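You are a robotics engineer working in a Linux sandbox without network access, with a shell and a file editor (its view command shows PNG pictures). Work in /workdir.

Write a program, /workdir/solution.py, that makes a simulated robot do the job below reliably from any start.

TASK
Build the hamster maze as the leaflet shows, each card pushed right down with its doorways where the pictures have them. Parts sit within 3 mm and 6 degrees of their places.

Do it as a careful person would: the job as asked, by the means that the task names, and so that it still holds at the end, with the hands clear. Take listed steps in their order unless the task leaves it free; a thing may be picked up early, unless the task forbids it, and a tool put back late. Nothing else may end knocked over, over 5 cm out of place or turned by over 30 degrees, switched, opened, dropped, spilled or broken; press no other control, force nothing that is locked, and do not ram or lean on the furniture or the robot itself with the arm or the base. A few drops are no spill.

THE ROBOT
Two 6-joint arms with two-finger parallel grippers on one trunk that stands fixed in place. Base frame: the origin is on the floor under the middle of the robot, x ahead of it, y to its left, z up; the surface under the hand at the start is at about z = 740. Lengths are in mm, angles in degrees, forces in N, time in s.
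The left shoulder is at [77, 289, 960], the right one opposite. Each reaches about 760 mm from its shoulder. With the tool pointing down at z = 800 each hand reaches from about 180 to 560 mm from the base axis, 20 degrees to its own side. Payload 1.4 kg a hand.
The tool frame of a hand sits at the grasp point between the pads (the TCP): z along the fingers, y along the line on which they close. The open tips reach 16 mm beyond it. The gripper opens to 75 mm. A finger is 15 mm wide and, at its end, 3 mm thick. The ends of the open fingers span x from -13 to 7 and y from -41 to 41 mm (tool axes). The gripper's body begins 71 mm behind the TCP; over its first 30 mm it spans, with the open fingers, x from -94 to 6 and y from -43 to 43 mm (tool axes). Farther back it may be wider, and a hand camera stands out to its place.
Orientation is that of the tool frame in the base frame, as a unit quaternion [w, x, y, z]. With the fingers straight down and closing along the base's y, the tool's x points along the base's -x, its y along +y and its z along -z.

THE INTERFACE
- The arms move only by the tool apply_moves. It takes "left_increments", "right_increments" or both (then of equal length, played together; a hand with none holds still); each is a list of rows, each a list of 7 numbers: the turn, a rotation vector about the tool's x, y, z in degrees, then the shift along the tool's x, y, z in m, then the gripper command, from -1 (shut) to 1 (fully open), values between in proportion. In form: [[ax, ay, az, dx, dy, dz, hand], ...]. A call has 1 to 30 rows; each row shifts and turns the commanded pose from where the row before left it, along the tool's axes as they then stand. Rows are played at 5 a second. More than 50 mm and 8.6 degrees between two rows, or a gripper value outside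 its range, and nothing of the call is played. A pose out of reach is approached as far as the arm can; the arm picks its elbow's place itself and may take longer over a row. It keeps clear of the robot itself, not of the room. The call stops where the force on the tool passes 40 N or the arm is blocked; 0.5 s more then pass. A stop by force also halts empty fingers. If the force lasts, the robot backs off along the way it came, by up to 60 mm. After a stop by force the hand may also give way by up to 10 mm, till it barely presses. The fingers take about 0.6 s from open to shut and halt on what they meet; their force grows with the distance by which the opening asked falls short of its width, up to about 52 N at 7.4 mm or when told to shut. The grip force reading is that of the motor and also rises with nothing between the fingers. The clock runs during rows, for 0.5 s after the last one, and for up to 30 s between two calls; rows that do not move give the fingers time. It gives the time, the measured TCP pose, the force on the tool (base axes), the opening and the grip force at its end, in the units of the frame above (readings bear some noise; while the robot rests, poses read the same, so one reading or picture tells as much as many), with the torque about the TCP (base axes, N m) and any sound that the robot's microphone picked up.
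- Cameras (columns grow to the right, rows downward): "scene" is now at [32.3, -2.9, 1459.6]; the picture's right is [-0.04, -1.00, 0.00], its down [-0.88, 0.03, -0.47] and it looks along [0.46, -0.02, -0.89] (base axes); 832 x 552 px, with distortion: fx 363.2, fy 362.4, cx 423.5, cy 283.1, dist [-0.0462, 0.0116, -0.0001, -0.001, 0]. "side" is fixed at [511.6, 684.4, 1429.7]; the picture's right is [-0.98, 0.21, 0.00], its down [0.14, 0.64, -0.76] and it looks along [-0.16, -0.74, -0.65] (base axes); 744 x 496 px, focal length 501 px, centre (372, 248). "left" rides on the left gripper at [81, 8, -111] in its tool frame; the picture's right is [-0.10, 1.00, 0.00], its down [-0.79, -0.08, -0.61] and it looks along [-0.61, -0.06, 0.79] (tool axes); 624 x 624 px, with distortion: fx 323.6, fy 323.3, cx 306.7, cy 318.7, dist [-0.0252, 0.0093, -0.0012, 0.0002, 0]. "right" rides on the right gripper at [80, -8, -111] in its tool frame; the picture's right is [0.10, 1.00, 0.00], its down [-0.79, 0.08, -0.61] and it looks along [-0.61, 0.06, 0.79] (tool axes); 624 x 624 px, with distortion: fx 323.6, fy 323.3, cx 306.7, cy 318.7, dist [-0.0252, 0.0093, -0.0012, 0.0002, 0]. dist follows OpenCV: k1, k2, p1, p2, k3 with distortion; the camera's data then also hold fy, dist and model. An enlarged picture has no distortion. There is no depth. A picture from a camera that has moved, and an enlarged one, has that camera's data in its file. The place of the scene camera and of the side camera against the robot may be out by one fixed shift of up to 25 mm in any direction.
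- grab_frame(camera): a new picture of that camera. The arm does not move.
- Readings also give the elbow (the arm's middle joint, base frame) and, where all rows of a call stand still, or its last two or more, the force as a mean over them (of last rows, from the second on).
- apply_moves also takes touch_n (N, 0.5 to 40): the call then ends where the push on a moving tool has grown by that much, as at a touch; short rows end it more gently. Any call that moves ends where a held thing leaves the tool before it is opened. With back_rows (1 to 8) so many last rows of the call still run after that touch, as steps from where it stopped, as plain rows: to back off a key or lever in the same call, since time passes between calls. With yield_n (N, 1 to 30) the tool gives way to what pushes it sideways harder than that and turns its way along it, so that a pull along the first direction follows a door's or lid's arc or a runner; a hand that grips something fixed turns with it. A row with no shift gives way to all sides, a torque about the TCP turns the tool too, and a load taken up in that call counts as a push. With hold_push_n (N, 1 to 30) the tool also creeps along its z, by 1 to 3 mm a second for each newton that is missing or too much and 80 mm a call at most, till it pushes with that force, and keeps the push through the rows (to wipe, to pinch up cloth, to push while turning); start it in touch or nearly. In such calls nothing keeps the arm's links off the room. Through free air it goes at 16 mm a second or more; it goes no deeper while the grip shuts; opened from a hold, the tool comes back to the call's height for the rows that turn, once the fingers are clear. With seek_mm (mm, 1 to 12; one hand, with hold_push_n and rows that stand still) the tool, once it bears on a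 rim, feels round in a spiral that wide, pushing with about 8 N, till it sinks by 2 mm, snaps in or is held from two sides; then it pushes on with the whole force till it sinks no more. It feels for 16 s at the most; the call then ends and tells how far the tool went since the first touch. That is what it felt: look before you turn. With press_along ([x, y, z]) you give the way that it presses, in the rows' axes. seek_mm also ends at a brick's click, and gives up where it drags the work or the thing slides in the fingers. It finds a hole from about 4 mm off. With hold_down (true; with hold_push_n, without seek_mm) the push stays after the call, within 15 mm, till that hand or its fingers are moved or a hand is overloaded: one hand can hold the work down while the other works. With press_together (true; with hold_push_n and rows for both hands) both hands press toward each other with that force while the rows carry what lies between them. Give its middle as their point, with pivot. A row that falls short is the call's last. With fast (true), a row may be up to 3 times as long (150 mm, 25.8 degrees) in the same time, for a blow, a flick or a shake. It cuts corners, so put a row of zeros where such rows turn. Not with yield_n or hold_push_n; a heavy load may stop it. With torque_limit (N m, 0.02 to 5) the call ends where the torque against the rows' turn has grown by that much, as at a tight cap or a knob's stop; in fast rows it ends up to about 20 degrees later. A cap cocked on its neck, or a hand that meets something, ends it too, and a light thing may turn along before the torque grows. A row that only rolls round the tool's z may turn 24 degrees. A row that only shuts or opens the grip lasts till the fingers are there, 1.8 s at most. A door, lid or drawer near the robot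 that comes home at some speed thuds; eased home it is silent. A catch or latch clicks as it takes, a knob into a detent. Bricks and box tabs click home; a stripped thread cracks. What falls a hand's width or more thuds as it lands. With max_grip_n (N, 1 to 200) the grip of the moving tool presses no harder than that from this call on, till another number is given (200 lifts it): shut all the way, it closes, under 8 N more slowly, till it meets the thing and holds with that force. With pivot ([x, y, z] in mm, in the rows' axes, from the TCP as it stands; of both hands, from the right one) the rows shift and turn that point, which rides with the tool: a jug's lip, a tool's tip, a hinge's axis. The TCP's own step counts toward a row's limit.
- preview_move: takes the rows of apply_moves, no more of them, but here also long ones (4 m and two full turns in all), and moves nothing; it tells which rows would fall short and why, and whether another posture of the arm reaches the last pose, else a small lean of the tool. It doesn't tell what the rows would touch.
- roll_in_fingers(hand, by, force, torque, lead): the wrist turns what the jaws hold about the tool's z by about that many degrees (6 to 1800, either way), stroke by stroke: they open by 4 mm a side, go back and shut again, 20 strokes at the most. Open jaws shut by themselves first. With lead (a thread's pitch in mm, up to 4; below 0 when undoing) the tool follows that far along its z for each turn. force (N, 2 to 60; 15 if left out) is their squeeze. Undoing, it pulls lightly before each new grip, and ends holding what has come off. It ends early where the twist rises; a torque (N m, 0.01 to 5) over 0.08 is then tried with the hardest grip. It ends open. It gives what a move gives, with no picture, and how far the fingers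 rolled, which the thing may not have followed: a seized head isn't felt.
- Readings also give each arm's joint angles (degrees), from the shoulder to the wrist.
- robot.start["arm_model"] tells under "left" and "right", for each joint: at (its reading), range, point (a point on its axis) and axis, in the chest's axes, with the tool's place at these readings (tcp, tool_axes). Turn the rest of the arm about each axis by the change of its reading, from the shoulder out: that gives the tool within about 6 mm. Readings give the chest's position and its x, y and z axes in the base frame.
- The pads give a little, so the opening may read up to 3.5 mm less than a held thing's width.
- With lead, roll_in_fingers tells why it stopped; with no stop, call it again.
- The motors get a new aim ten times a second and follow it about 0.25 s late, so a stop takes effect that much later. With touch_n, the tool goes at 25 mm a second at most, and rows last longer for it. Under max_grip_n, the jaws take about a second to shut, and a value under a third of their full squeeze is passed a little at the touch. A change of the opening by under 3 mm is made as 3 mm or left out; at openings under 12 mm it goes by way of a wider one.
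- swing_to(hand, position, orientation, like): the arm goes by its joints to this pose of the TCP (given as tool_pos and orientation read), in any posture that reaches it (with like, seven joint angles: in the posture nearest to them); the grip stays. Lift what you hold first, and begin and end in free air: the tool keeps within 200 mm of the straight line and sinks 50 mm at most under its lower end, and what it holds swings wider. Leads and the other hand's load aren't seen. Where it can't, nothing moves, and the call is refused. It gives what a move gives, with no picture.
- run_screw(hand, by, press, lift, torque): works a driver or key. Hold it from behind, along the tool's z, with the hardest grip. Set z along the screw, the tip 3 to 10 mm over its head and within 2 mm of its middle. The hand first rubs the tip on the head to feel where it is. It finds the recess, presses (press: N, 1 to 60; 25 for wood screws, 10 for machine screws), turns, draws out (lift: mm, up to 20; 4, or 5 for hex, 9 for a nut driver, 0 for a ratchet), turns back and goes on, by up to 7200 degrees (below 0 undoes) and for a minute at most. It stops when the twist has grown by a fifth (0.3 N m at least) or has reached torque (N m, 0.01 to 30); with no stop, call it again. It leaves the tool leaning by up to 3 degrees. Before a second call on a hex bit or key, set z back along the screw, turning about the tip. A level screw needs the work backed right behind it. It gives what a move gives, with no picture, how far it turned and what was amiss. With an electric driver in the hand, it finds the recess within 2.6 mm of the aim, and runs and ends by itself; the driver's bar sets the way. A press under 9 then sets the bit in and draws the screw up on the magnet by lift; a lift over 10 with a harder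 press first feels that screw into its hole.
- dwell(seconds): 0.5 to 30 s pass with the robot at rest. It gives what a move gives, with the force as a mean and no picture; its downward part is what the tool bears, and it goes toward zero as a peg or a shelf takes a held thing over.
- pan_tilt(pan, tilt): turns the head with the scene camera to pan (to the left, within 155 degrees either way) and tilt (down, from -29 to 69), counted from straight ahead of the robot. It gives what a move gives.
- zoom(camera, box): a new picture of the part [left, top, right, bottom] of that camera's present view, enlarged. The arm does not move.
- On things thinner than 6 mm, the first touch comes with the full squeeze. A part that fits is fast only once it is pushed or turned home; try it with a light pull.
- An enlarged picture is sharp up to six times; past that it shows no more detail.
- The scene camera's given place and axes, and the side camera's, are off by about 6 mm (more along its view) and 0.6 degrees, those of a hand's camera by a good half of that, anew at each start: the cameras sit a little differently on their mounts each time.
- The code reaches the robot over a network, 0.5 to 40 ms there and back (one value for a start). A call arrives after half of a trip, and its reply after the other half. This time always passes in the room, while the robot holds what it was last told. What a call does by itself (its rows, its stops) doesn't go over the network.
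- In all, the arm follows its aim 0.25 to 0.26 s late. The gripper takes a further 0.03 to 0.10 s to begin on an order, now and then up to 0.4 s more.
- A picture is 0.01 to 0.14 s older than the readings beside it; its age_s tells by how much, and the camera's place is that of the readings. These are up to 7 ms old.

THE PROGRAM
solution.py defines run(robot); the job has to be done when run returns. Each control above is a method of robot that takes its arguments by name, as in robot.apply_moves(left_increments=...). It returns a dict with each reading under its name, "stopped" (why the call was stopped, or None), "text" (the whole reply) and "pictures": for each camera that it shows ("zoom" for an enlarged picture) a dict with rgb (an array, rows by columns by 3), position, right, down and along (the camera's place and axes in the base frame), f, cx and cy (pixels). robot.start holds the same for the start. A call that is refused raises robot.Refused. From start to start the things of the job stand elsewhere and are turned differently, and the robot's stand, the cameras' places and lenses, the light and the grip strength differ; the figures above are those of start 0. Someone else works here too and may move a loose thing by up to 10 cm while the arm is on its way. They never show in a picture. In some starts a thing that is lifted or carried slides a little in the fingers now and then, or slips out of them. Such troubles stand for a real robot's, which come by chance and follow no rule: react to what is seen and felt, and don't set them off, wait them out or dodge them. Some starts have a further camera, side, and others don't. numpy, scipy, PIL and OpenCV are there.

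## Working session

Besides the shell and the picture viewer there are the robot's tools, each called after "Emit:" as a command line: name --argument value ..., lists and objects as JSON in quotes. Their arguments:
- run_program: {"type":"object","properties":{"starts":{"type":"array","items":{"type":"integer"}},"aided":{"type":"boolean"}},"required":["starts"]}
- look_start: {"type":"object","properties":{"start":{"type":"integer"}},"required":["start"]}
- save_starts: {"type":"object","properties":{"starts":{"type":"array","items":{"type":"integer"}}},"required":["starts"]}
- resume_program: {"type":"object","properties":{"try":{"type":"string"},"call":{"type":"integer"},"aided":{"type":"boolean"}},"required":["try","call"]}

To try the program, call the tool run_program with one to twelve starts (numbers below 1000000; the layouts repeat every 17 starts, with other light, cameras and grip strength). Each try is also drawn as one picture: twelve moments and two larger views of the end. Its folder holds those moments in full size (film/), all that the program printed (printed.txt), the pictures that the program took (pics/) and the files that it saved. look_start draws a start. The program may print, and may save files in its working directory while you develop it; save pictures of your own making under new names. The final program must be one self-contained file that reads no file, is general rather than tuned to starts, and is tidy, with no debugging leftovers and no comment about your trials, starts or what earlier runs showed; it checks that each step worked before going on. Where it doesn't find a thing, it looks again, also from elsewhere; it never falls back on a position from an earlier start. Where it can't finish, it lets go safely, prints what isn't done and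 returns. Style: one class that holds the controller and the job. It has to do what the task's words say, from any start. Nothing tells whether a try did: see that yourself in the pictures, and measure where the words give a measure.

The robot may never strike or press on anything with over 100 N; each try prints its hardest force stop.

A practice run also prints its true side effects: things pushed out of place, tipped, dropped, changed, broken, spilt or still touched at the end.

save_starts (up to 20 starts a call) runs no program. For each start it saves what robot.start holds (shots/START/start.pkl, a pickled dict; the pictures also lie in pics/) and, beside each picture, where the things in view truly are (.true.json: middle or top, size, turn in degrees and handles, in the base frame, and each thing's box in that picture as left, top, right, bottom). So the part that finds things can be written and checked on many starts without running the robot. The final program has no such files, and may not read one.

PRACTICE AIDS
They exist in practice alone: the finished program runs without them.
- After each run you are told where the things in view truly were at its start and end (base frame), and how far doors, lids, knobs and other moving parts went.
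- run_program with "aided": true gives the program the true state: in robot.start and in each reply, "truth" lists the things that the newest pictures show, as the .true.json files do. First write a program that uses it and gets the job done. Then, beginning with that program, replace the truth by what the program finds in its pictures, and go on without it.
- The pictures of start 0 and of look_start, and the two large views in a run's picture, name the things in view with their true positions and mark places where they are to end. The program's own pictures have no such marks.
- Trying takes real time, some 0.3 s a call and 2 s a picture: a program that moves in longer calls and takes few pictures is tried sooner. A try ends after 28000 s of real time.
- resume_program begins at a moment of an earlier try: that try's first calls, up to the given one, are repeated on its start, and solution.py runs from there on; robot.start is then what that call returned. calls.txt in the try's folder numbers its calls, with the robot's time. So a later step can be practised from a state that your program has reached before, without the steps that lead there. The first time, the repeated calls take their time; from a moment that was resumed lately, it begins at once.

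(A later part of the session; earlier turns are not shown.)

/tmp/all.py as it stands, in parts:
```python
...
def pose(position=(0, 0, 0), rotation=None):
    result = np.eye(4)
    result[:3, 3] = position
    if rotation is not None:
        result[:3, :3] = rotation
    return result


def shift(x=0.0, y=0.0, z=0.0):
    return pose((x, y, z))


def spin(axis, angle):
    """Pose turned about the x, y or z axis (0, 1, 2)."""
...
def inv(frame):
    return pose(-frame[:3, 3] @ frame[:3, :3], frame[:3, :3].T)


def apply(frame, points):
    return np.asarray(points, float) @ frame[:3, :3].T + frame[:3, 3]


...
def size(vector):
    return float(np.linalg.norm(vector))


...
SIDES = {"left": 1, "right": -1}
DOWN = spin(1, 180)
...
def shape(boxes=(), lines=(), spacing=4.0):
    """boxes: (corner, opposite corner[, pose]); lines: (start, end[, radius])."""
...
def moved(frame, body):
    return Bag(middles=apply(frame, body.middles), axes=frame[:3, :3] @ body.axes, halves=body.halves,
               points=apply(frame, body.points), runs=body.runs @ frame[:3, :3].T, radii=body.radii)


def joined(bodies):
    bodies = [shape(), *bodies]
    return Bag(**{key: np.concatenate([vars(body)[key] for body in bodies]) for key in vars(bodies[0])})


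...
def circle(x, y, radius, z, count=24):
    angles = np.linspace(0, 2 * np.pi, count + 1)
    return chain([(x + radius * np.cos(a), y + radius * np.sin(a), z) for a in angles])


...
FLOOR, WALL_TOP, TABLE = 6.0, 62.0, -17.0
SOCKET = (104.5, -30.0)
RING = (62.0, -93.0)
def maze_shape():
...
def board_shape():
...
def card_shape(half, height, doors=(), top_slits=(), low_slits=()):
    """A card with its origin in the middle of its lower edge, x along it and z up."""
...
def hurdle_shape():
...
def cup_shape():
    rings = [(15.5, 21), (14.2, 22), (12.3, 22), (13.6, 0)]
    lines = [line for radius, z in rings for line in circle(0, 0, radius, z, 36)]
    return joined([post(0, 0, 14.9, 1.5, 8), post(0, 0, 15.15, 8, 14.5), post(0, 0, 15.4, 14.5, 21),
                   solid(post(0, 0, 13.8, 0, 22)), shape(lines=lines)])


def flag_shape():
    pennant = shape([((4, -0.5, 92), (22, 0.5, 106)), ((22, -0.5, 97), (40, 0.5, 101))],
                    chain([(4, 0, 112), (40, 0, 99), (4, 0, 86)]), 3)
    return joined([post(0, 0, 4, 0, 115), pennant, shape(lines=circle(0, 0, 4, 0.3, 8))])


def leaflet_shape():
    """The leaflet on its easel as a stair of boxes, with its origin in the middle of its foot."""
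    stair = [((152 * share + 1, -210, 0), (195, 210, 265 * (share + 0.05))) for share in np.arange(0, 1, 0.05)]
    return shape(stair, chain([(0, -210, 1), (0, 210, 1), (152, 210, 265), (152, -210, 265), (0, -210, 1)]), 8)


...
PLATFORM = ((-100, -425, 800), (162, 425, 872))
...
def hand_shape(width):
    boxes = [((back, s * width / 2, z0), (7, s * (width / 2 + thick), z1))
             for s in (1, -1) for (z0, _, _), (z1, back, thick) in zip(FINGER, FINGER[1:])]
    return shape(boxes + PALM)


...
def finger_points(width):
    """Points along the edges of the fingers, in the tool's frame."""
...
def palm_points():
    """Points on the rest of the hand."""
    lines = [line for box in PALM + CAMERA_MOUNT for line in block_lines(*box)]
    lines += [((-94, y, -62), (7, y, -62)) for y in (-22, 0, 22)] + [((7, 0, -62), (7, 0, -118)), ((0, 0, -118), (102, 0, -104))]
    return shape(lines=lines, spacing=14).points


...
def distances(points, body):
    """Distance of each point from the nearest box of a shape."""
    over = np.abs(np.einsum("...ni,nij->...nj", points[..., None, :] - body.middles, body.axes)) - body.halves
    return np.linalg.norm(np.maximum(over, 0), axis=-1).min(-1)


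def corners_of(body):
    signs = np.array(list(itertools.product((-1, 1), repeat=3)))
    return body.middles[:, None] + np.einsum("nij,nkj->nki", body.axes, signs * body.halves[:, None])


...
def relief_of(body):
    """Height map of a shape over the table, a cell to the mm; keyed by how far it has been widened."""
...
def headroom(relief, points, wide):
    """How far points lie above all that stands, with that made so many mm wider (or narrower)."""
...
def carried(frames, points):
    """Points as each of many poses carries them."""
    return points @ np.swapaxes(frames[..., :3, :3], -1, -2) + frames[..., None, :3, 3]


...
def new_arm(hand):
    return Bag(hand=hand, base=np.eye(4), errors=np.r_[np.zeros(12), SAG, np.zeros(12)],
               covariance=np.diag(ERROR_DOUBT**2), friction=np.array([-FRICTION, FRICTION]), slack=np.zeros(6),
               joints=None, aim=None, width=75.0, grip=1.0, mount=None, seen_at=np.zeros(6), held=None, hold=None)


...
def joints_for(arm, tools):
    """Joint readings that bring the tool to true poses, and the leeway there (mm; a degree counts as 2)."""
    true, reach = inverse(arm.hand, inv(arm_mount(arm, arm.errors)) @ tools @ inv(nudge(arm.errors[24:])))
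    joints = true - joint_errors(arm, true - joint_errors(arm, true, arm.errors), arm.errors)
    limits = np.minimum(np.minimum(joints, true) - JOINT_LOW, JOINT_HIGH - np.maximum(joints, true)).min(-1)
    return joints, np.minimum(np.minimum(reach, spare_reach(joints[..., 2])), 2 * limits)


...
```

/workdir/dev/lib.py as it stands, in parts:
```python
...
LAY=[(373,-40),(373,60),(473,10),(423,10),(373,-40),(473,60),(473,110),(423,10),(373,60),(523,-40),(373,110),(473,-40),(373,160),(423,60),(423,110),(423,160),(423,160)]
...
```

```bash
cd /workdir; cat > dev/truths.py <<'E'
import glob,json
def truths(n):
    out={}
    for s in (n%17,n%17+17):
        for f in glob.glob('/workdir/shots/%d/pics/*.true.json'%s):
            d=json.load(open(f));d=d if isinstance(d,list) else d.get('things',d.get('truth'))
            for t in d:
                if 'cup' in t['name'] or 'hurdle' in t['name'] or 'leaflet' in t['name']:
                    key=(t['name'],)+tuple(round(c/8) for c in t['centre'][:2])
                    if not any(k[0]==key[0] and abs(k[1]-key[1])<2 and abs(k[2]-key[2])<2 for k in out): out[key]=t
    return sorted(out.values(),key=lambda t:t['name'])
E
cat > /tmp/t.py <<'E'
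exec(open('/workdir/dev/lib.py').read());exec(open('/workdir/dev/truths.py').read())
for n in range(17):
    print(n,LAY[n],' | '.join('%s (%d,%d,%d) y%d t%d'%(t['name'].split()[-1][:4],*(np.array(t['centre'])-[*LAY[n],757]),t['yaw'],t['tilt']) for t in truths(n)))
E
python3 /tmp/t.py; ./L 1 | head -150 | cut -c1-170
```

```text
0 (373, -40) leaf (299,68,116) y-86 t0 | cup (144,53,11) y-5 t0 | hurd (164,136,-11) y92 t90 | hurd (-96,410,-8) y44 t0
1 (373, 60) leaf (318,10,116) y-99 t0 | cup (51,346,11) y125 t0 | hurd (-12,387,9) y-127 t0 | hurd (126,382,9) y37 t0
2 (473, 10) cup (8,385,11) y69 t0 | hurd (-158,231,5) y17 t46 | hurd (68,383,9) y-129 t0
3 (423, 10) cup (-49,408,-6) y50 t0 | hurd (-140,296,9) y-61 t0 | hurd (-10,219,9) y-27 t0
4 (373, -40) leaf (282,80,116) y-93 t0 | cup (-1,313,11) y89 t0 | hurd (-98,382,9) y81 t0 | hurd (43,377,9) y-152 t0
5 (473, 60) cup (88,410,-6) y-175 t0 | hurd (162,354,-11) y89 t90 | hurd (-47,318,9) y-172 t0
6 (473, 110) cup (-173,359,-2) y88 t88 | hurd (-18,315,9) y-56 t0 | hurd (19,381,9) y157 t0
7 (423, 10) leaf (302,78,116) y-89 t0 | cup (34,419,-2) y-5 t88 | hurd (-92,336,9) y-107 t0 | hurd (-164,28,-11) y104 t90
8 (373, 60) cup (-167,244,-2) y-91 t88 | hurd (18,346,9) y-109 t0 | hurd (-168,83,-11) y64 t90
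9 (523, -40) cup (-28,414,-6) y180 t0 | hurd (-62,277,9) y175 t0 | hurd (123,167,9) y180 t0
10 (373, 110) cup (-165,313,-6) y103 t0 | hurd (118,417,-8) y-158 t180 | hurd (-147,370,9) y140 t0
11 (473, -40) cup (-175,97,-2) y86 t88 | hurd (-83,373,9) y47 t0 | hurd (-135,366,9) y120 t0
12 (373, 160) leaf (293,9,116) y-84 t0 | cup (-137,407,-2) y2 t88 | hurd (-148,289,9) y103 t0 | hurd (4,404,-11) y9 t90
13 (423, 60) cup (-17,361,11) y-103 t0 | hurd (-148,239,9) y-56 t0 | hurd (-54,410,-8) y-35 t0
14 (423, 110) cup (59,409,-6) y-179 t0 | hurd (-65,317,9) y-61 t0 | hurd (-134,174,9) y-112 t0
15 (423, 160) cup (-77,310,11) y-33 t0 | hurd (68,367,9) y-106 t0 | hurd (-78,380,9) y-5 t0
16 (423, 160) cup (-153,410,-6) y-45 t0 | hurd (-10,356,9) y137 t0 | hurd (48,157,9) y-171 t0
 3 mount left 0.97 [1.03 -0.64 6.5 -0.3 -0.2 -0.08]
 6 mount right 0.96 [1.99 -3.6 -1.98 -0.02 0.28 0.15]
 9 kit 0.83 [379.16 56.08 763.14] [-0.41 0.05 0.16]
 9 leaflet 0.86 [226.35 24.73 -17.08] -9.15
 10 look left 0.83 666 [-5.75 -0.74 -8.35 -1.51 -3.67 -2.59] [0.35 0.29 0.31 0.03]
 11 look right 0.8 642 [-8. -4.68 -7.54 -1.21 -3.99 0.52] [0.49 0.35 0.43 0.04]
 11 plan blue card [((1.2), ([-1.79, 0. , 49.93]), ([0.17, 0. , -0.98])), ((inf), ([-71.61, 0. , 51.05]), ([0.77, 0. , -0.64]))]
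 12 route 1 0 34
 14 look left 0.86 685 [5.82 -4.91 0.77 -0.08 -0.38 0.19] [0.1 0.06 0.1 0.02]
 16 look left 0.86 1215 [0.33 -0.15 0.35 -0.06 0.1 -0.02] [0.08 0.04 0.06 0.02]
 16 standing 0.72 149 [-0.02 0.07 -0. 0.28 -0. -0.01] [0.64 0.09 0.2 0.22 0.1 0.04]
 19 look left 0.83 1062 [-0.15 -0.1 0.16 0.01 -0.02 -0.03] [0.07 0.03 0.05 0.02]
 20 width 3.3
 21 look left 0.81 935 [-0.69 -0.22 -0.33 -0. -0.03 -0.04] [0.06 0.04 0.05 0.02]
 21 gripped 0.84 57 [-0.17 -0.41 0.02 1.04 0. 0.09] [-0.53 0.08 -0.16 0.94 0.07 -0.24]
 23 look left 0.87 1041 [0.59 0.02 0.29 -0.03 0.04 0.03] [0.07 0.05 0.07 0.02]
 23 held 0.92 83 [-0.06 0.14 0.07 0.53 0.03 0.02] [0.44 0.1 0.48 0.13 0.29 0.09]
 23 route 6 0 47
 25 look left 0.84 1131 [0.81 1.59 -0.22 0.12 0.2 -0.16] [0.13 0.09 0.1 0.02]
 25 held 0.89 81 [-0.03 -0.04 0. 0.08 0.01 0.06] [0.46 0.1 0.48 0.12 0.29 0.09]
 27 look left 0.84 1108 [-0.52 0.51 0.33 0.11 0.08 0.09] [0.11 0.07 0.08 0.02]
 27 held 0.89 81 [-0.05 -0.04 0. 0.07 0.01 0.06] [0.47 0.1 0.48 0.12 0.29 0.09]
 27 hover [0.59 1.09 62.36 0.6 0.4 62.51]
 28 down 44 [-0.26 0.23 43.82 -0.25 -0.42 43.15]
 29 down 31.5 [0.34 -0.6 30.5 0.34 -0.6 31.1]
 30 down 18.8 [0.7 -0.08 18.12 0.69 -0.05 19.06]
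 31 down 6.6 [0.26 0.19 5.23 0.26 0.27 5.2]
 32 down -6 [-0.05 -0.13 0.22 -0.05 -0.06 0.2]
 33 look left 0.79 659 [-0.01 0.07 0.05 0.16 0.13 0.11] [0.05 0.04 0.06 0.02]
 33 held 0.86 78 [-0.01 0.08 0.06 0.12 0.03 0.1] [0.47 0.1 0.48 0.13 0.29 0.09]
 33 stuck? [-0.16 -0.02 0.38 -0.15 -0.51 -0.02]
 33 ATTEMPTS blue card 1
 37 look left 0.82 921 [0.33 0.18 0.56 0.35 0.26 -0.01] [0.08 0.06 0.07 0.02]
 37 placed 0.74 156 [0.05 0. 0.52 -0.32 0.32 -0.07] [0.89 0.13 1.27 0.29 0.65 0.06]
 37 plan yellow card [((1.4), ([-1.79, 0. , 49.93]), ([0.17, 0. , -0.98])), ((inf), ([-71.61, 0. , 51.05]), ([0.77, 0. , -0.64]))]
 38 route 1 0 41
 40 look left 0.86 1135 [-0.35 0.33 0.21 -0.16 -0.09 0.02] [0.14 0.06 0.09 0.02]
 42 look left 0.87 1065 [0.68 -0.1 0.04 -0.03 -0.09 -0.02] [0.13 0.05 0.09 0.02]
 42 standing 0.76 183 [-0.12 -0.1 0. -0.16 -0. -0.] [0.86 0.07 0.2 0.17 0.1 0.04]
 45 look left 0.86 900 [0.15 -0.59 0.3 0.08 -0.13 0.] [0.12 0.03 0.1 0.02]
 47 width 3.3
 48 look left 0.85 731 [-0.07 -0.02 0.14 -0.09 -0.22 -0.09] [0.12 0.05 0.09 0.02]
 48 gripped 0.87 76 [-0.13 0.31 -0. -0.16 -0. -0.09] [1.21 0.25 0.94 -0.18 0.02 -0.18]
 50 look left 0.9 845 [-0.02 0.03 0.11 -0.08 -0.07 0.01] [0.14 0.07 0.1 0.02]
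 50 held 0.85 86 [0.04 -0.14 0.12 0.02 0.04 -0.1] [0.43 0.11 0.47 0.15 0.29 0.09]
 50 route 4 0 60
 53 look left 0.82 1057 [-0.06 0.42 -0.37 0.06 0.02 0.08] [0.1 0.09 0.09 0.02]
 53 held 0.9 92 [-0.05 -0.09 -0.03 0.08 -0.02 0.05] [0.43 0.1 0.48 0.13 0.29 0.09]
 55 look left 0.81 993 [0.5 0.09 -0.1 -0.12 -0.05 -0.02] [0.1 0.08 0.09 0.02]
 55 held 0.93 94 [-0.01 -0.1 -0.02 0.1 -0.02 0.06] [0.42 0.1 0.48 0.13 0.29 0.09]
 55 hover [-1.63 0.87 64.07 -1.64 1.39 64.99]
 61 look left 0.81 917 [0.13 0.46 -0.41 -0.21 0.05 -0.04] [0.09 0.08 0.08 0.02]
 61 held 0.91 93 [-0.03 -0.08 -0.02 0.1 -0.01 0.09] [0.43 0.1 0.48 0.14 0.29 0.09]
 61 hover [-1.64 -0.87 58.99 -1.65 0.06 59.45]
 67 look left 0.81 919 [-0.24 -0.3 -0.1 -0.06 0.05 -0.07] [0.1 0.08 0.08 0.02]
 67 held 0.9 91 [-0.03 -0.08 -0.02 0.1 -0.01 0.09] [0.43 0.1 0.48 0.14 0.29 0.09]
 67 hover [-0.28 -0.88 58.5 -0.28 -0.61 59.23]
 68 down 44 [0.53 -0.4 43.33 0.52 0.01 44.21]
 69 down 31.8 [0.02 -0.3 30.63 0.02 -0.01 30.41]
 70 down 18.5 [0.19 0.58 17.95 0.19 0.35 18.47]
 71 down 6.2 [0.27 0.9 6.77 0.28 0.8 7.25]
 72 down -5.0 [0.27 0.67 0.69 0.28 0.53 0.63]
 73 look left 0.79 601 [-0.28 -0.48 0.05 -0.2 0.05 0.05] [0.05 0.05 0.06 0.02]
 73 held 0.78 79 [-0.04 -0.03 -0.02 0.16 -0.01 0.07] [0.44 0.11 0.48 0.15 0.29 0.09]
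 73 stuck? [0.65 0.28 0.57 0.65 -0.03 0.38]
 73 ATTEMPTS yellow card 1
 77 look left 0.82 831 [-0.1 -0.31 0.02 -0.04 0.11 0.03] [0.08 0.06 0.07 0.02]
 77 placed 0.71 141 [0.01 0.12 0.35 0.36 -0.2 0.05] [0.85 0.08 1.23 0.16 0.6 0.07]
 77 plan pink card [((6.3), ([2.39, 0. , 47.05]), ([0.77, 0. , -0.64])), ((3.1), ([-7.13, 0. , 50.36]), ([0.5 , 0. , -0.87]))]
 77 route 1 0 62
 80 route 1 0 44
 82 look right 0.64 906 [3.77 -0.65 0.84 0.19 0.26 -0.43] [0.17 0.06 0.07 0.03]
 84 look right 0.8 1108 [2.17 -0.33 -1.25 -0.07 -0.17 0.04] [0.06 0.03 0.05 0.02]
 84 standing 0.86 150 [-0.27 -0.01 0. 0.04 -0. -0.02] [0.25 0.08 0.2 0.18 0.1 0.05]
 88 look right 0.8 935 [-0.03 -0.58 -0.14 -0.11 -0.04 0.01] [0.03 0.02 0.04 0.02]
 90 width 3.0
 91 look right 0.76 818 [-0.39 0.14 -0.21 -0.04 -0.09 0.06] [0.03 0.03 0.04 0.02]
 91 gripped 0.83 75 [-0.25 0.47 0.02 -0.33 0. 0.07] [-0.5 -0.17 1.64 -0.39 -0.54 0.01]
 93 look right 0.8 952 [0.42 -0.2 -0.28 -0.04 -0.1 0.04] [0.06 0.05 0.05 0.02]
 93 held 0.83 96 [-0.12 0.07 0.08 -0.24 0.03 -0.22] [0.35 0.09 0.42 0.12 0.23 0.09]
 93 route 4 0 87
 96 look right 0.86 945 [4.5 0.51 -0.72 0.26 -0.61 -0.13] [0.14 0.11 0.1 0.03]
 96 held 0.79 91 [-0.04 0.11 0. -0.34 -0. -0.22] [0.35 0.11 0.42 0.13 0.22 0.1]
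 98 look right 0.85 887 [-0.05 0.05 -0.15 -0.34 -0.08 0.1] [0.13 0.1 0.11 0.03]
 98 held 0.83 96 [-0.02 0.14 0. -0.31 -0.01 -0.19] [0.34 0.1 0.42 0.13 0.22 0.09]
 98 hover [-0.51 3.45 67.1 -0.54 4.62 67.63]
 104 look right 0.84 795 [0.35 0.01 0.86 0.27 -0.06 -0.11] [0.12 0.11 0.11 0.04]
 104 held 0.86 99 [-0.04 0.15 -0.04 -0.33 -0.03 -0.2] [0.34 0.1 0.42 0.13 0.22 0.09]
 104 hover [1.58 0.57 59.2 1.6 -0.59 60.8]
 110 look right 0.85 817 [1.03 -0.14 0.16 0.09 0.08 -0.06] [0.12 0.11 0.1 0.03]
 110 held 0.88 101 [-0.03 0.17 -0.02 -0.3 -0.03 -0.19] [0.35 0.1 0.42 0.13 0.22 0.09]
 110 hover [-1.65 -0.2 60.03 -1.64 -0.46 59.22]
 116 down 44 [1.06 -0.26 44.6 1.06 -0.26 45.88]
 117 down 33.2 [1.36 0.18 34.97 1.36 0.21 35.53]
 118 down 23.2 [-0.64 -0.05 25.28 -0.63 -0.52 25.07]
 119 down 13.2 [-0.34 0.44 15.29 -0.35 0.87 15.44]
 120 down 3.4 [0.61 0.11 5.81 0.6 0.34 7.08]
 121 down -5.6 [0.75 0.11 -1.31 0.74 0.34 0.25]
 122 look right 0.82 414 [-0.18 -0.06 -0.78 -0.14 0.16 -0.03] [0.07 0.06 0.07 0.04]
 122 held 0.81 45 [-0.1 0.06 0.12 -0.31 0.01 -0.19] [0.38 0.14 0.42 0.21 0.23 0.14]
 122 stuck? [0.47 -0.11 0.07 0.46 0.45 0.96]
 122 ATTEMPTS pink card 1
 126 look right 0.82 732 [0.07 -0.16 0.83 0.1 -0.17 -0.01] [0.07 0.11 0.11 0.04]
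 126 placed 0.8 102 [-0.05 0.42 0.43 0. 0.51 -0.26] [0.89 0.11 1.03 0.23 0.65 0.09]
 126 plan white card [((inf), ([-67.61, 0. , 55.05]), ([0.77, 0. , -0.64])), ((1.8), ([-4.53, 0. , 51.38]), ([0.34, 0. , -0.94]))]
 127 route 1 0 63
 130 look right 0.83 1120 [0.38 -0.18 -0.38 0.06 -0.03 -0.03] [0.09 0.06 0.08 0.02]
 132 look right 0.84 1038 [0.17 -0.21 -0.71 -0.12 -0.07 -0.01] [0.07 0.05 0.08 0.02]
 132 standing 0.86 145 [-0.08 -0.03 0.01 0.06 0. -0.03] [0.28 0.08 0.2 0.2 0.1 0.06]
 134 look right 0.82 856 [0.26 0.14 0.51 -0.01 0.24 0.08] [0.05 0.03 0.06 0.02]
 135 width 3.3
 136 look right 0.77 735 [-0.56 -0.44 0.06 -0.16 0.14 -0.02] [0.06 0.04 0.07 0.03]
 136 gripped 0.85 66 [0.16 -0.06 0.01 -0.05 -0. -0.12] [0.24 -0.26 1.36 -0.39 -0.02 0.42]
 138 look right 0.84 856 [0.43 0.15 -0.47 0.03 -0.12 -0.05] [0.09 0.08 0.08 0.03]
 138 held 0.86 88 [-0.04 -0.08 0.08 -0.45 0. -0.02] [0.25 0.11 0.46 0.11 0.24 0.1]
 138 route 3 0 60
 141 look right 0.82 1022 [0.25 -0.44 0.03 0.03 -0.1 -0.05] [0.1 0.12 0.07 0.03]
 141 held 0.88 91 [0.04 -0.01 0.07 -0.52 -0. -0.23] [0.25 0.11 0.46 0.11 0.25 0.09]
 143 look right 0.82 918 [-0.11 0.46 -0.49 -0.1 -0.03 -0.03] [0.09 0.11 0.07 0.03]
 143 held 0.86 88 [0.06 -0.05 0.09 -0.54 0. -0.29] [0.25 0.11 0.46 0.11 0.26 0.1]
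 143 hover [0.36 0.7 65.71 0.34 1.26 66.42]
 144 down 44 [-0.14 0.17 46.56 -0.15 0.5 46.5]
 145 down 34.5 [-0.52 0.16 36.14 -0.5 -0.57 36.04]
 146 down 24.1 [0.17 0.05 26.44 0.16 0.28 26.58]
 147 down 14.5 [0.17 0.41 17.41 0.16 0.81 17.85]
 148 down 5.6 [0.18 0.26 7.3 0.17 0.71 7.93]
 149 down -4.4 [0.11 -0.03 0.01 0.1 0.41 0.32]
 150 look right 0.77 389 [0.44 0.06 -0.2 -0.17 0.05 -0.03] [0.03 0.05 0.06 0.02]
 150 held 0.95 50 [-0.1 0.07 0.14 -0.45 0.02 -0.18] [0.29 0.13 0.46 0.16 0.26 0.13]
 150 stuck? [-0.37 0.03 0.02 -0.39 0.66 0.06]
 150 ATTEMPTS white card 1
 154 look right 0.78 631 [0.08 -0.54 0.01 -0. 0.01 -0.04] [0.05 0.08 0.06 0.03]
 154 placed 0.73 91 [-0.43 -0. 0.61 -0.06 -0.19 -0.19] [0.65 0.12 1.63 0.3 0.73 0.1]
 154 plan orange card [((3.2), ([-8.36, 0. , 49.68]), ([0.57, 0. , -0.82])), ((1.5), ([-3.18, 0. , 51.71]), ([0.26, 0. , -0.97]))]
 155 route 1 0 32
 157 look right 0.86 1260 [0.03 -0.05 -0.14 0.13 0.17 0.04] [0.09 0.06 0.07 0.02]
 159 look right 0.87 1220 [0.25 -0.07 0.19 -0.14 0.05 -0.11] [0.08 0.05 0.06 0.02]
 159 standing 0.73 109 [-0.15 0.05 -0. 0.18 -0. -0.02] [0.76 0.09 0.2 0.2 0.1 0.06]
 163 look right 0.85 1024 [0.17 -0.15 -0.19 -0.04 0.22 0.03] [0.06 0.03 0.05 0.02]
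 166 width 3.0
 167 look right 0.84 915 [-0.01 0.28 0.24 -0.07 0.06 -0.06] [0.06 0.03 0.05 0.02]
 167 gripped 0.9 66 [0.05 0.08 0.01 -0.23 0. 0.18] [0.84 -0.15 1.66 -0.44 0.01 -0.29]
 169 look right 0.87 1026 [0.1 -0.24 0.13 0.08 0.09 0.06] [0.08 0.06 0.06 0.02]
 169 held 0.93 85 [-0.08 -0.05 0.1 -0.41 0.06 -0.36] [0.23 0.11 0.48 0.14 0.26 0.11]
 169 route 4 0 36
 171 look right 0.87 1176 [0.35 0.12 0.33 -0.03 -0.04 -0.14] [0.11 0.09 0.08 0.02]
 171 held 0.87 79 [-0.02 0.13 0.08 -0.04 0.03 -0.24] [0.23 0.13 0.48 0.15 0.27 0.12]
 173 look right 0.87 1083 [0.24 -0.03 -0.22 -0.1 -0.07 0.08] [0.1 0.08 0.08 0.03]
 173 held 0.88 80 [-0.02 0.1 0.06 -0.04 0.04 -0.26] [0.24 0.12 0.48 0.15 0.27 0.11]
 173 hover [0.43 -1.53 64.2 0.43 -1.31 64.65]
```

```bash
cd /workdir; cp -r src src_ctx3; cat > src/e_parts.py <<'E'

# ---------------------------------------------------------------- the parts, in the leaflet's order
# A part has its pose, its goal, the turns that leave it looking the same (twins), its feet, the height over
# its goal at which it meets its seat (rim), and the miss along its x and y that the seat takes (slack).
# A loose part also has the ways in which it can rest, and those in which it may be set down on the way (stands).

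FINGERTIP = np.array([1.0, 0, 16])
STOPS = [(0, 0, FLOOR), (-42, 10, FLOOR), (30, 25, FLOOR), (-70, 330, 0), (0, 335, 0), (-110, -200, 0), (-110, -300, 0)]


def grasp_at(frame, lean, reach, width, cost):
    """A grasp: the tool's pose in the part's frame, closing along a frame's y with the tips so far past its origin."""
    return Bag(tool=frame @ spin(1, lean) @ DOWN @ shift(z=reach) @ pose(-FINGERTIP), width=width, cost=cost)


def top_grasps(height, places, depths):
    return [grasp_at(spin(2, yaw) @ shift(x, 0, height - depth), lean, 0, 4, abs(x) / 30 + (max(depths) - depth) / 6)
            for yaw in (0, 180) for x in places for depth in depths for lean in range(-50, 56, 5)]


def ring_grasps(frame, reaches, width, cost):
    """Whole rings of 36 grasps round a frame's y."""
    return [grasp_at(frame, lean, reach, width, cost + (max(reaches) - reach) / 4)
            for reach in reaches for lean in range(0, 360, 10)]


def new_part(name, body, start, goal, half, rim, slack, grasps, **more):
    feet = np.array([(x * half[0], y * half[1], 0) for x in (-1, 1) for y in (-1, 1)])
    if start is not None:
        palms = carried(np.array([grasp.tool for grasp in grasps]), palm_points())
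        grasps = [grasp for grasp, palm in zip(grasps, palms) if distances(palm, body).min() > 5]
    usual = dict(twins=np.eye(4)[None], skews=[(0, 0)], squeeze=200, skin=body.points[::2], entry=np.zeros(3),
                 middle=corners_of(body).mean((0, 1)))
    return Bag(name=name, shape=body, pose=start, goal=goal, feet=feet, rim=rim, slack=np.array(slack), grasps=grasps,
               rise=max(45, rim + 20), loose=start is None, known=start is not None, done=False, **{**usual, **more})


def loose_part(name, body, goal, half, slack, grasps, middle, rests, stands, twin_step, **more):
    return new_part(name, body, None, goal, half, 3.55, slack, grasps, middle=np.array(middle, float),
                    rests=[rest @ inv(pose(middle)) for rest in rests], stands=stands,
                    twins=np.array([spin(2, angle) for angle in range(0, 360, twin_step)]),
                    skews=list(itertools.product((0, -6, 6, -12, 12), (0, -12, 12))), **more)


def cup():
    def rings(profile, count):
        return np.array([start for radius, z in profile for start, _ in circle(0, 0, radius, z, count)])
    grasps = [grasp for z in (11, 15) for grasp in ring_grasps(shift(z=z), (0, 4, 8), 30.5, 0)]
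    rests = [np.eye(4), spin(0, 180)] + [spin(2, yaw) @ spin(0, roll) for roll in (88, 45, 135) for yaw in range(0, 360, 15)]
    return loose_part("purple cup", cup_shape(), shift(*RING, FLOOR), (0, 0), (2.5, 2.5), grasps, (0, 0, 11), rests, rests[:26], 15,
                      skin=rings([(13.6, 0), (14.8, 1.5), (15, 8), (15.25, 14.5), (15.5, 21), (14.2, 22)], 16),
                      core=rings(itertools.product((6, 12), (4, 11, 19)), 8), paint=cup_purple, span=190, squeeze=9)


def hurdle(name, y):
    grasps = [grasp for x in (0, -10, 10) for grasp in ring_grasps(shift(x, 0, 9), (-2, 1, 4), 12, abs(x) / 15)]
    grasps += ring_grasps(shift(z=9) @ spin(2, 90), (1, 4), 44, 0.5)
    grasps += [grasp for roll in (90, -90) for grasp in ring_grasps(shift(z=9) @ spin(0, roll), (1, 4), 18, 0.5)]
    rests = [spin(2, yaw) @ spin(1, pitch) @ spin(0, roll)
             for pitch, rolls in ((0, (0, 45, 90, 135, 180)), (22, (0, 90, -90, 180)), (45, (0, 90, -90, 180)), (90, (0,)))
             for roll in rolls for yaw in range(0, 180 if pitch == roll % 180 == 0 else 360, 12)]
    stands = [spin(2, yaw) @ spin(0, roll) for roll in (0, 90, -90, 180) for yaw in range(0, 180, 15)]
    lengths = np.linspace(-22, 22, 9)
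    skin = [(x, s * y, z) for x in lengths for s in (1, -1) for y, z in ((5, 0), (6, 1.5), (6, 8.5), (6, 15.5), (4, 18))]
    core = itertools.product(lengths * 0.86, (-3.5, 3.5), (3, 9, 15))
    return loose_part(name, hurdle_shape(), shift(0, y, FLOOR) @ spin(2, 90), (22, 5), (0.8, 1.7), grasps, (0, 0, 9), rests, stands,
                      180, skin=np.array(skin), core=np.array(list(core)), paint=hurdle_paint, span=95, squeeze=20)


def kit_parts():
    across, parts = spin(2, -90), [cup(), hurdle("right hurdle", -93), hurdle("left hurdle", 93)]
    for name, y, x, doors in (("blue", 190, -31, (-93, 31, 93)), ("yellow", 252, 31, (-93, -31, 93))):
        parts.append(new_part(name + " card", card_shape(121, 56, doors, top_slits=(-62, 0, 62)), shift(15, y),
                              shift(x, 0, FLOOR) @ across, (121, 2), 56, (1, 2), top_grasps(56, range(-60, 61, 15), (16, 22))))
    for name, y, seat, doors in (("pink", -232, 62, (-62, 62)), ("white", -284, 0, (0, 62)), ("orange", -180, -62, (-62,))):
        parts.append(new_part(name + " card", card_shape(90, 56, doors, low_slits=(-31, 31)), shift(35, y),
                              shift(0, seat, FLOOR), (90, 2), 56, (1, 2), top_grasps(56, range(-56, 57, 7), (12, 16, 20))))
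    for name, x, side in (("green", 75, -1), ("red", 0, 1)):
        parts.append(new_part(name + " gate", card_shape(24, 76), shift(x, -345) @ across,
                              shift(side * 98.5, -side * 93, FLOOR) @ across, (24, 2), 56, (1.5, 2),
                              top_grasps(76, range(-12, 13, 6), (12, 16)), entry=np.array([2.0 * side, 0, 0]),
                              skews=[(0, 0), (-5, 0), (5, 0)]))
    flag = flag_shape()
    pennant = flag.points[flag.points[:, 0] > 5]
    grasps = [grasp_at(spin(2, yaw) @ shift(z=z), lean, 7, 8, abs(z - 80) / 40)
              for yaw in range(0, 360, 15) for z in (60, 70, 80, 100) for lean in range(-70, 41, 5)]
    grasps = [grasp for grasp in grasps
              if min(distances(apply(inv(shift(z=rise) @ grasp.tool), pennant), hand_shape(width)).min()
                     for width in (8, 22) for rise in (0, 12, 24, 36)) > 2.5]
    parts.append(new_part("flag", flag, shift(100, 345) @ across, shift(*SOCKET, FLOOR) @ across, (0, 0), 27.5, (1.5, 1.5), grasps))
    return parts


def hand_points(width):
    return np.vstack([finger_points(width), palm_points()])


def skewed(skew):
    """A tool's turn about its x and z at the fingertips."""
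    return pose(FINGERTIP) @ spin(0, skew[0]) @ spin(2, skew[1]) @ pose(-FINGERTIP)


def grasp_costs(arm, relief, frames, grasps, spread, rise, skew=(0, 0)):
    """Cost of each grasp on a part at each pose, with the fingers so much wider and room to rise; inf if it fails."""
    tools = np.asarray(frames)[..., None, :, :] @ (np.array([grasp.tool for grasp in grasps]) @ skewed(skew))
    widths = np.broadcast_to([grasp.width for grasp in grasps], tools.shape[:-2])
    costs = np.full(widths.shape, np.inf)
    live = (tools[..., 2, 2] < -0.3) & (np.abs(tools[..., 2, 1]) < 0.36)
    leeway = np.minimum(joints_for(arm, tools[live])[1], joints_for(arm, shift(z=rise) @ tools[live])[1])
    costs[live] = np.where(leeway > 7, 40 / np.maximum(leeway, 7) + 5 * (1 + tools[live][:, 2, 2]), np.inf)
    for width in np.unique(widths):
        places, skin = np.argwhere(np.isfinite(costs) & (widths == width)), hand_points(width + 2 * spread)
        for k in range(0, len(places), 2000):
            chosen = tuple(places[k:k + 2000].T)
            points = carried(tools[chosen], skin)
            for wide, high, cost in ((1, 1, np.inf), (2, 1.5, 3), (4, 2, 1.2), (7, 2.5, 0.5)):
                costs[chosen] += np.where(headroom(relief, points, wide).min(-1) < high, cost, 0)
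    return costs


def standing(part, rotation, spot):
    """Pose of a part that is turned so and stands on a spot."""
    return pose(spot - apply(rotation, part.middle) * [1, 1, 0] - [0, 0, apply(rotation, part.skin)[:, 2].min()]) @ rotation


def cheapest_move(arms, part, relief):
    """The first of the cheapest chain of moves that brings a part to its goal, by either hand and by way of stops."""
    each_move, own = 7.0, np.array([grasp.cost for grasp in part.grasps])
    picks = np.array([[grasp_costs(arm, relief, part.pose @ part.twins, part.grasps, 3.5 + size(skew) / 8, 25, skew) + size(skew) / 5
                       for skew in part.skews] for arm in arms])
    seats = np.array([grasp_costs(arm, relief, part.goal @ part.twins, part.grasps, 1.5, part.rise - 8) for arm in arms])
    first, onward = picks.min((1, 2)) + own, 1.3 * seats.min(1)
    direct = onward
    if part.loose and (first + onward).min() > each_move + 4:
        stops = np.array([standing(part, rotation, spot) for spot in STOPS for rotation in part.stands])
        stops = stops[headroom(relief, carried(stops, part.skin), 14).min(1) > -0.5]
        there = np.array([grasp_costs(arm, relief, stops[:, None] @ part.twins, part.grasps, 5, 25) for arm in arms])
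        rings = there.min(2).reshape(*there.shape[:2], -1, 36)
        tipped = np.array([np.roll(rings, -k, -1).reshape(*there.shape[:2], -1) + k * k for k in range(-2, 3)])
        for _ in range(4):
            from_stops = (there.min(2) + own + onward[:, None]).min((0, 2)) + each_move
            onward = np.minimum(direct, (tipped.min(0) + from_stops[:, None]).min(1))
    a, g = least(first + onward)
    skew, twin = least(picks[a, ..., g])
    move = Bag(cost=first[a, g] + onward[a, g], arm=arms[a], grasp=part.grasps[g], twin=part.twins[twin], skew=part.skews[skew],
               final=onward[a, g] == direct[a, g], goal=part.goal @ part.twins[seats[a, :, g].argmin()])
    if not move.final:
        k, stop = least(tipped[:, a, :, g] + from_stops)
        other = g - g % 36 + (g + k - 2) % 36
        move.rest = stops[stop] @ part.twins[there[a, stop, :, other].argmin()]
        move.goal = move.rest @ part.grasps[other].tool @ inv(move.grasp.tool)
    return move


def least(values):
    return np.unravel_index(values.argmin(), values.shape)
E
cat > dev/t30.py <<'E'
exec(open('/workdir/dev/lib.py').read());exec(open('/workdir/dev/truths.py').read())
def true_poses(t,p):
    cup='cup' in t['name'];c=shift(z=-11 if cup else -9)
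    if t['tilt'] in(0,180): out=[spin(2,t['yaw'])@spin(0,t['tilt'])]
    elif t['tilt']==46: out=[spin(2,t['yaw'])@spin(1,-46)]
    elif cup: out=[spin(2,t['yaw'])@spin(k,s*88) for k in (0,1) for s in (1,-1)]
    else: out=[spin(2,t['yaw'])@spin(0,s*90) for s in(1,-1)]
    return [pose(p)@o@c for o in out]
def desc(T): return '(%d,%d) t%d'%(T[0,3],T[1,3],np.degrees(np.arccos(np.clip(T[2,2],-1,1))))
for n in map(int,sys.argv[1:]):
    arms=[new_arm(h) for h in SIDES];t0=time.time();parts=kit_parts()
    for a in arms: a.base=inv(shift(*LAY[n],757))
    fixed=[maze_shape(),board_shape(),moved(shift(205,40,TABLE),leaflet_shape()),moved(arms[0].base,shape([PLATFORM]))]
    T=[t for t in truths(n) if 'leaf' not in t['name']]
    opts=[true_poses(t,np.array(t['centre'])-[*LAY[n],757]) for t in T]
    for p,o in zip(parts,opts): p.pose=o[0]
    for i,p in enumerate(parts):
      rel=relief_of(joined(fixed+[moved(q.pose,q.shape) for q in parts if q is not p]))
      if not p.loose and 'gate' not in p.name and 'flag' not in p.name: p.pose=p.goal;continue
      for start in (opts[i] if i<3 else [p.pose]):
        p.pose=start;out=[];t0=time.time()
        for k in range(6):
            m=cheapest_move(arms,p,rel)
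            if m.cost==np.inf: out.append('INF');break
            a,b=p.pose@m.twin@m.grasp.tool,m.goal@m.grasp.tool
            out.append('%.1f %s w%d lean %d>%d%s %s'%(m.cost,m.arm.hand[0],m.grasp.width,np.degrees(np.arcsin(-a[2,0])),np.degrees(np.arcsin(-b[2,0])),' sk%s'%(m.skew,) if any(m.skew) else '','GOAL' if m.final else desc(m.rest)))
            if m.final: break
            p.pose=m.rest
        print(n,p.name[:6],desc(start),' | '.join(out),'%.0fs'%(time.time()-t0),flush=True)
      p.pose=p.goal
E
export OMP_NUM_THREADS=1; (timeout 550 python3 dev/t30.py 0 1 2 3 > /tmp/o1 2>&1 &  timeout 550 python3 dev/t30.py 9 5 6 7 > /tmp/o2 2>&1; wait); cat /tmp/o1 /tmp/o2
```

```text
0 purple (144,53) t0 4.7 r w30 lean -19>-19 GOAL 1s
0 right  (155,135) t90 27.6 l w44 lean 10>10 (-2,326) t90 | 15.1 l w44 lean -29>50 (0,0) t0 | 1.9 r w12 lean 10>10 GOAL 9s
0 right  (172,136) t90 27.6 l w44 lean 10>10 (2,326) t90 | 15.0 l w44 lean -29>50 (0,0) t0 | 1.9 r w12 lean 10>10 GOAL 9s
0 left h (-96,410) t0 2.5 l w12 lean 0>0 GOAL 1s
0 green  (75,-345) t0 2.3 r w4 lean 10>10 GOAL 0s
0 red ga (0,-345) t0 2.5 r w4 lean -9>-9 GOAL 0s
0 flag (100,345) t0 5.7 l w8 lean 40>40 GOAL 0s
1 purple (51,346) t0 5.7 l w30 lean 50>50 GOAL 1s
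1 right  (-12,387) t0 3.1 l w12 lean 20>20 GOAL 0s
1 left h (126,382) t0 2.1 l w12 lean 10>10 GOAL 0s
1 green  (75,-345) t0 3.5 r w4 lean 25>25 GOAL 0s
1 red ga (0,-345) t0 3.9 r w4 lean 25>25 GOAL 0s
1 flag (100,345) t0 3.6 l w8 lean 0>0 GOAL 0s
2 purple (8,385) t0 5.8 l w30 lean 50>50 GOAL 1s
2 right  (-151,232) t46 12.8 l w12 lean -15>30 sk(12, -12) GOAL 3s
2 left h (68,383) t0 3.7 l w12 lean 10>10 sk(6, 0) GOAL 0s
2 green  (75,-345) t0 5.2 r w4 lean 25>25 sk(5, 0) GOAL 0s
2 red ga (0,-345) t0 8.9 r w4 lean -39>-39 GOAL 0s
2 flag (100,345) t0 INF 0s
3 purple (-49,408) t0 8.4 l w30 lean 40>40 GOAL 1s
3 right  (-140,296) t0 4.7 l w12 lean 20>20 GOAL 0s
3 left h (-10,219) t0 INF 3s
3 green  (75,-345) t0 3.4 r w4 lean 20>20 GOAL 0s
3 red ga (0,-345) t0 3.2 r w4 lean -9>-9 GOAL 0s
3 flag (100,345) t0 INF 0s
9 purple (-28,414) t0 8.7 l w30 lean 50>50 GOAL 1s
9 right  (-62,277) t0 12.7 l w12 lean 50>50 sk(6, 0) GOAL 2s
9 left h (123,167) t0 INF 2s
9 green  (75,-345) t0 INF 0s
9 red ga (0,-345) t0 INF 0s
9 flag (100,345) t0 INF 0s
5 purple (88,410) t0 8.0 l w30 lean 40>40 GOAL 1s
5 right  (153,354) t90 INF 2s
5 right  (170,353) t90 INF 2s
5 left h (-47,318) t0 2.0 l w12 lean 10>10 GOAL 1s
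5 green  (75,-345) t0 6.0 r w4 lean 35>35 sk(5, 0) GOAL 0s
5 red ga (0,-345) t0 8.2 r w4 lean -44>-44 GOAL 0s
5 flag (100,345) t0 INF 0s
6 purple (-183,359) t88 13.0 l w30 lean 2>2 (-64,320) t88 | 4.9 l w30 lean -37>50 GOAL 3s
6 purple (-162,358) t88 8.7 l w30 lean -37>50 sk(-6, 12) GOAL 0s
6 purple (-173,348) t88 13.7 l w30 lean -31>50 sk(-12, 0) GOAL 3s
6 purple (-172,369) t88 13.9 l w30 lean -31>50 sk(12, 0) GOAL 3s
6 right  (-18,315) t0 3.6 l w12 lean 20>20 GOAL 0s
6 left h (19,381) t0 2.9 l w12 lean 10>10 GOAL 0s
6 green  (75,-345) t0 6.8 r w4 lean 45>45 GOAL 0s
6 red ga (0,-345) t0 9.4 r w4 lean -44>-44 GOAL 0s
6 flag (100,345) t0 INF 0s
7 purple (34,429) t88 12.9 l w30 lean -1>-1 (2,324) t88 | 4.9 l w30 lean -37>50 GOAL 4s
7 purple (33,408) t88 8.0 l w30 lean -37>50 sk(6, 0) GOAL 0s
7 purple (23,419) t88 13.7 l w30 lean 2>2 (2,324) t88 | 4.9 l w30 lean -37>50 GOAL 3s
7 purple (44,418) t88 13.5 l w30 lean 8>8 (2,324) t88 | 4.9 l w30 lean -37>50 GOAL 4s
7 right  (-92,336) t0 4.4 l w12 lean 20>20 GOAL 0s
7 left h (-172,25) t90 INF 3s
7 left h (-155,30) t90 INF 3s
7 green  (75,-345) t0 3.4 r w4 lean 20>20 GOAL 0s
7 red ga (0,-345) t0 3.2 r w4 lean -9>-9 GOAL 0s
7 flag (100,345) t0 INF 0s
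```

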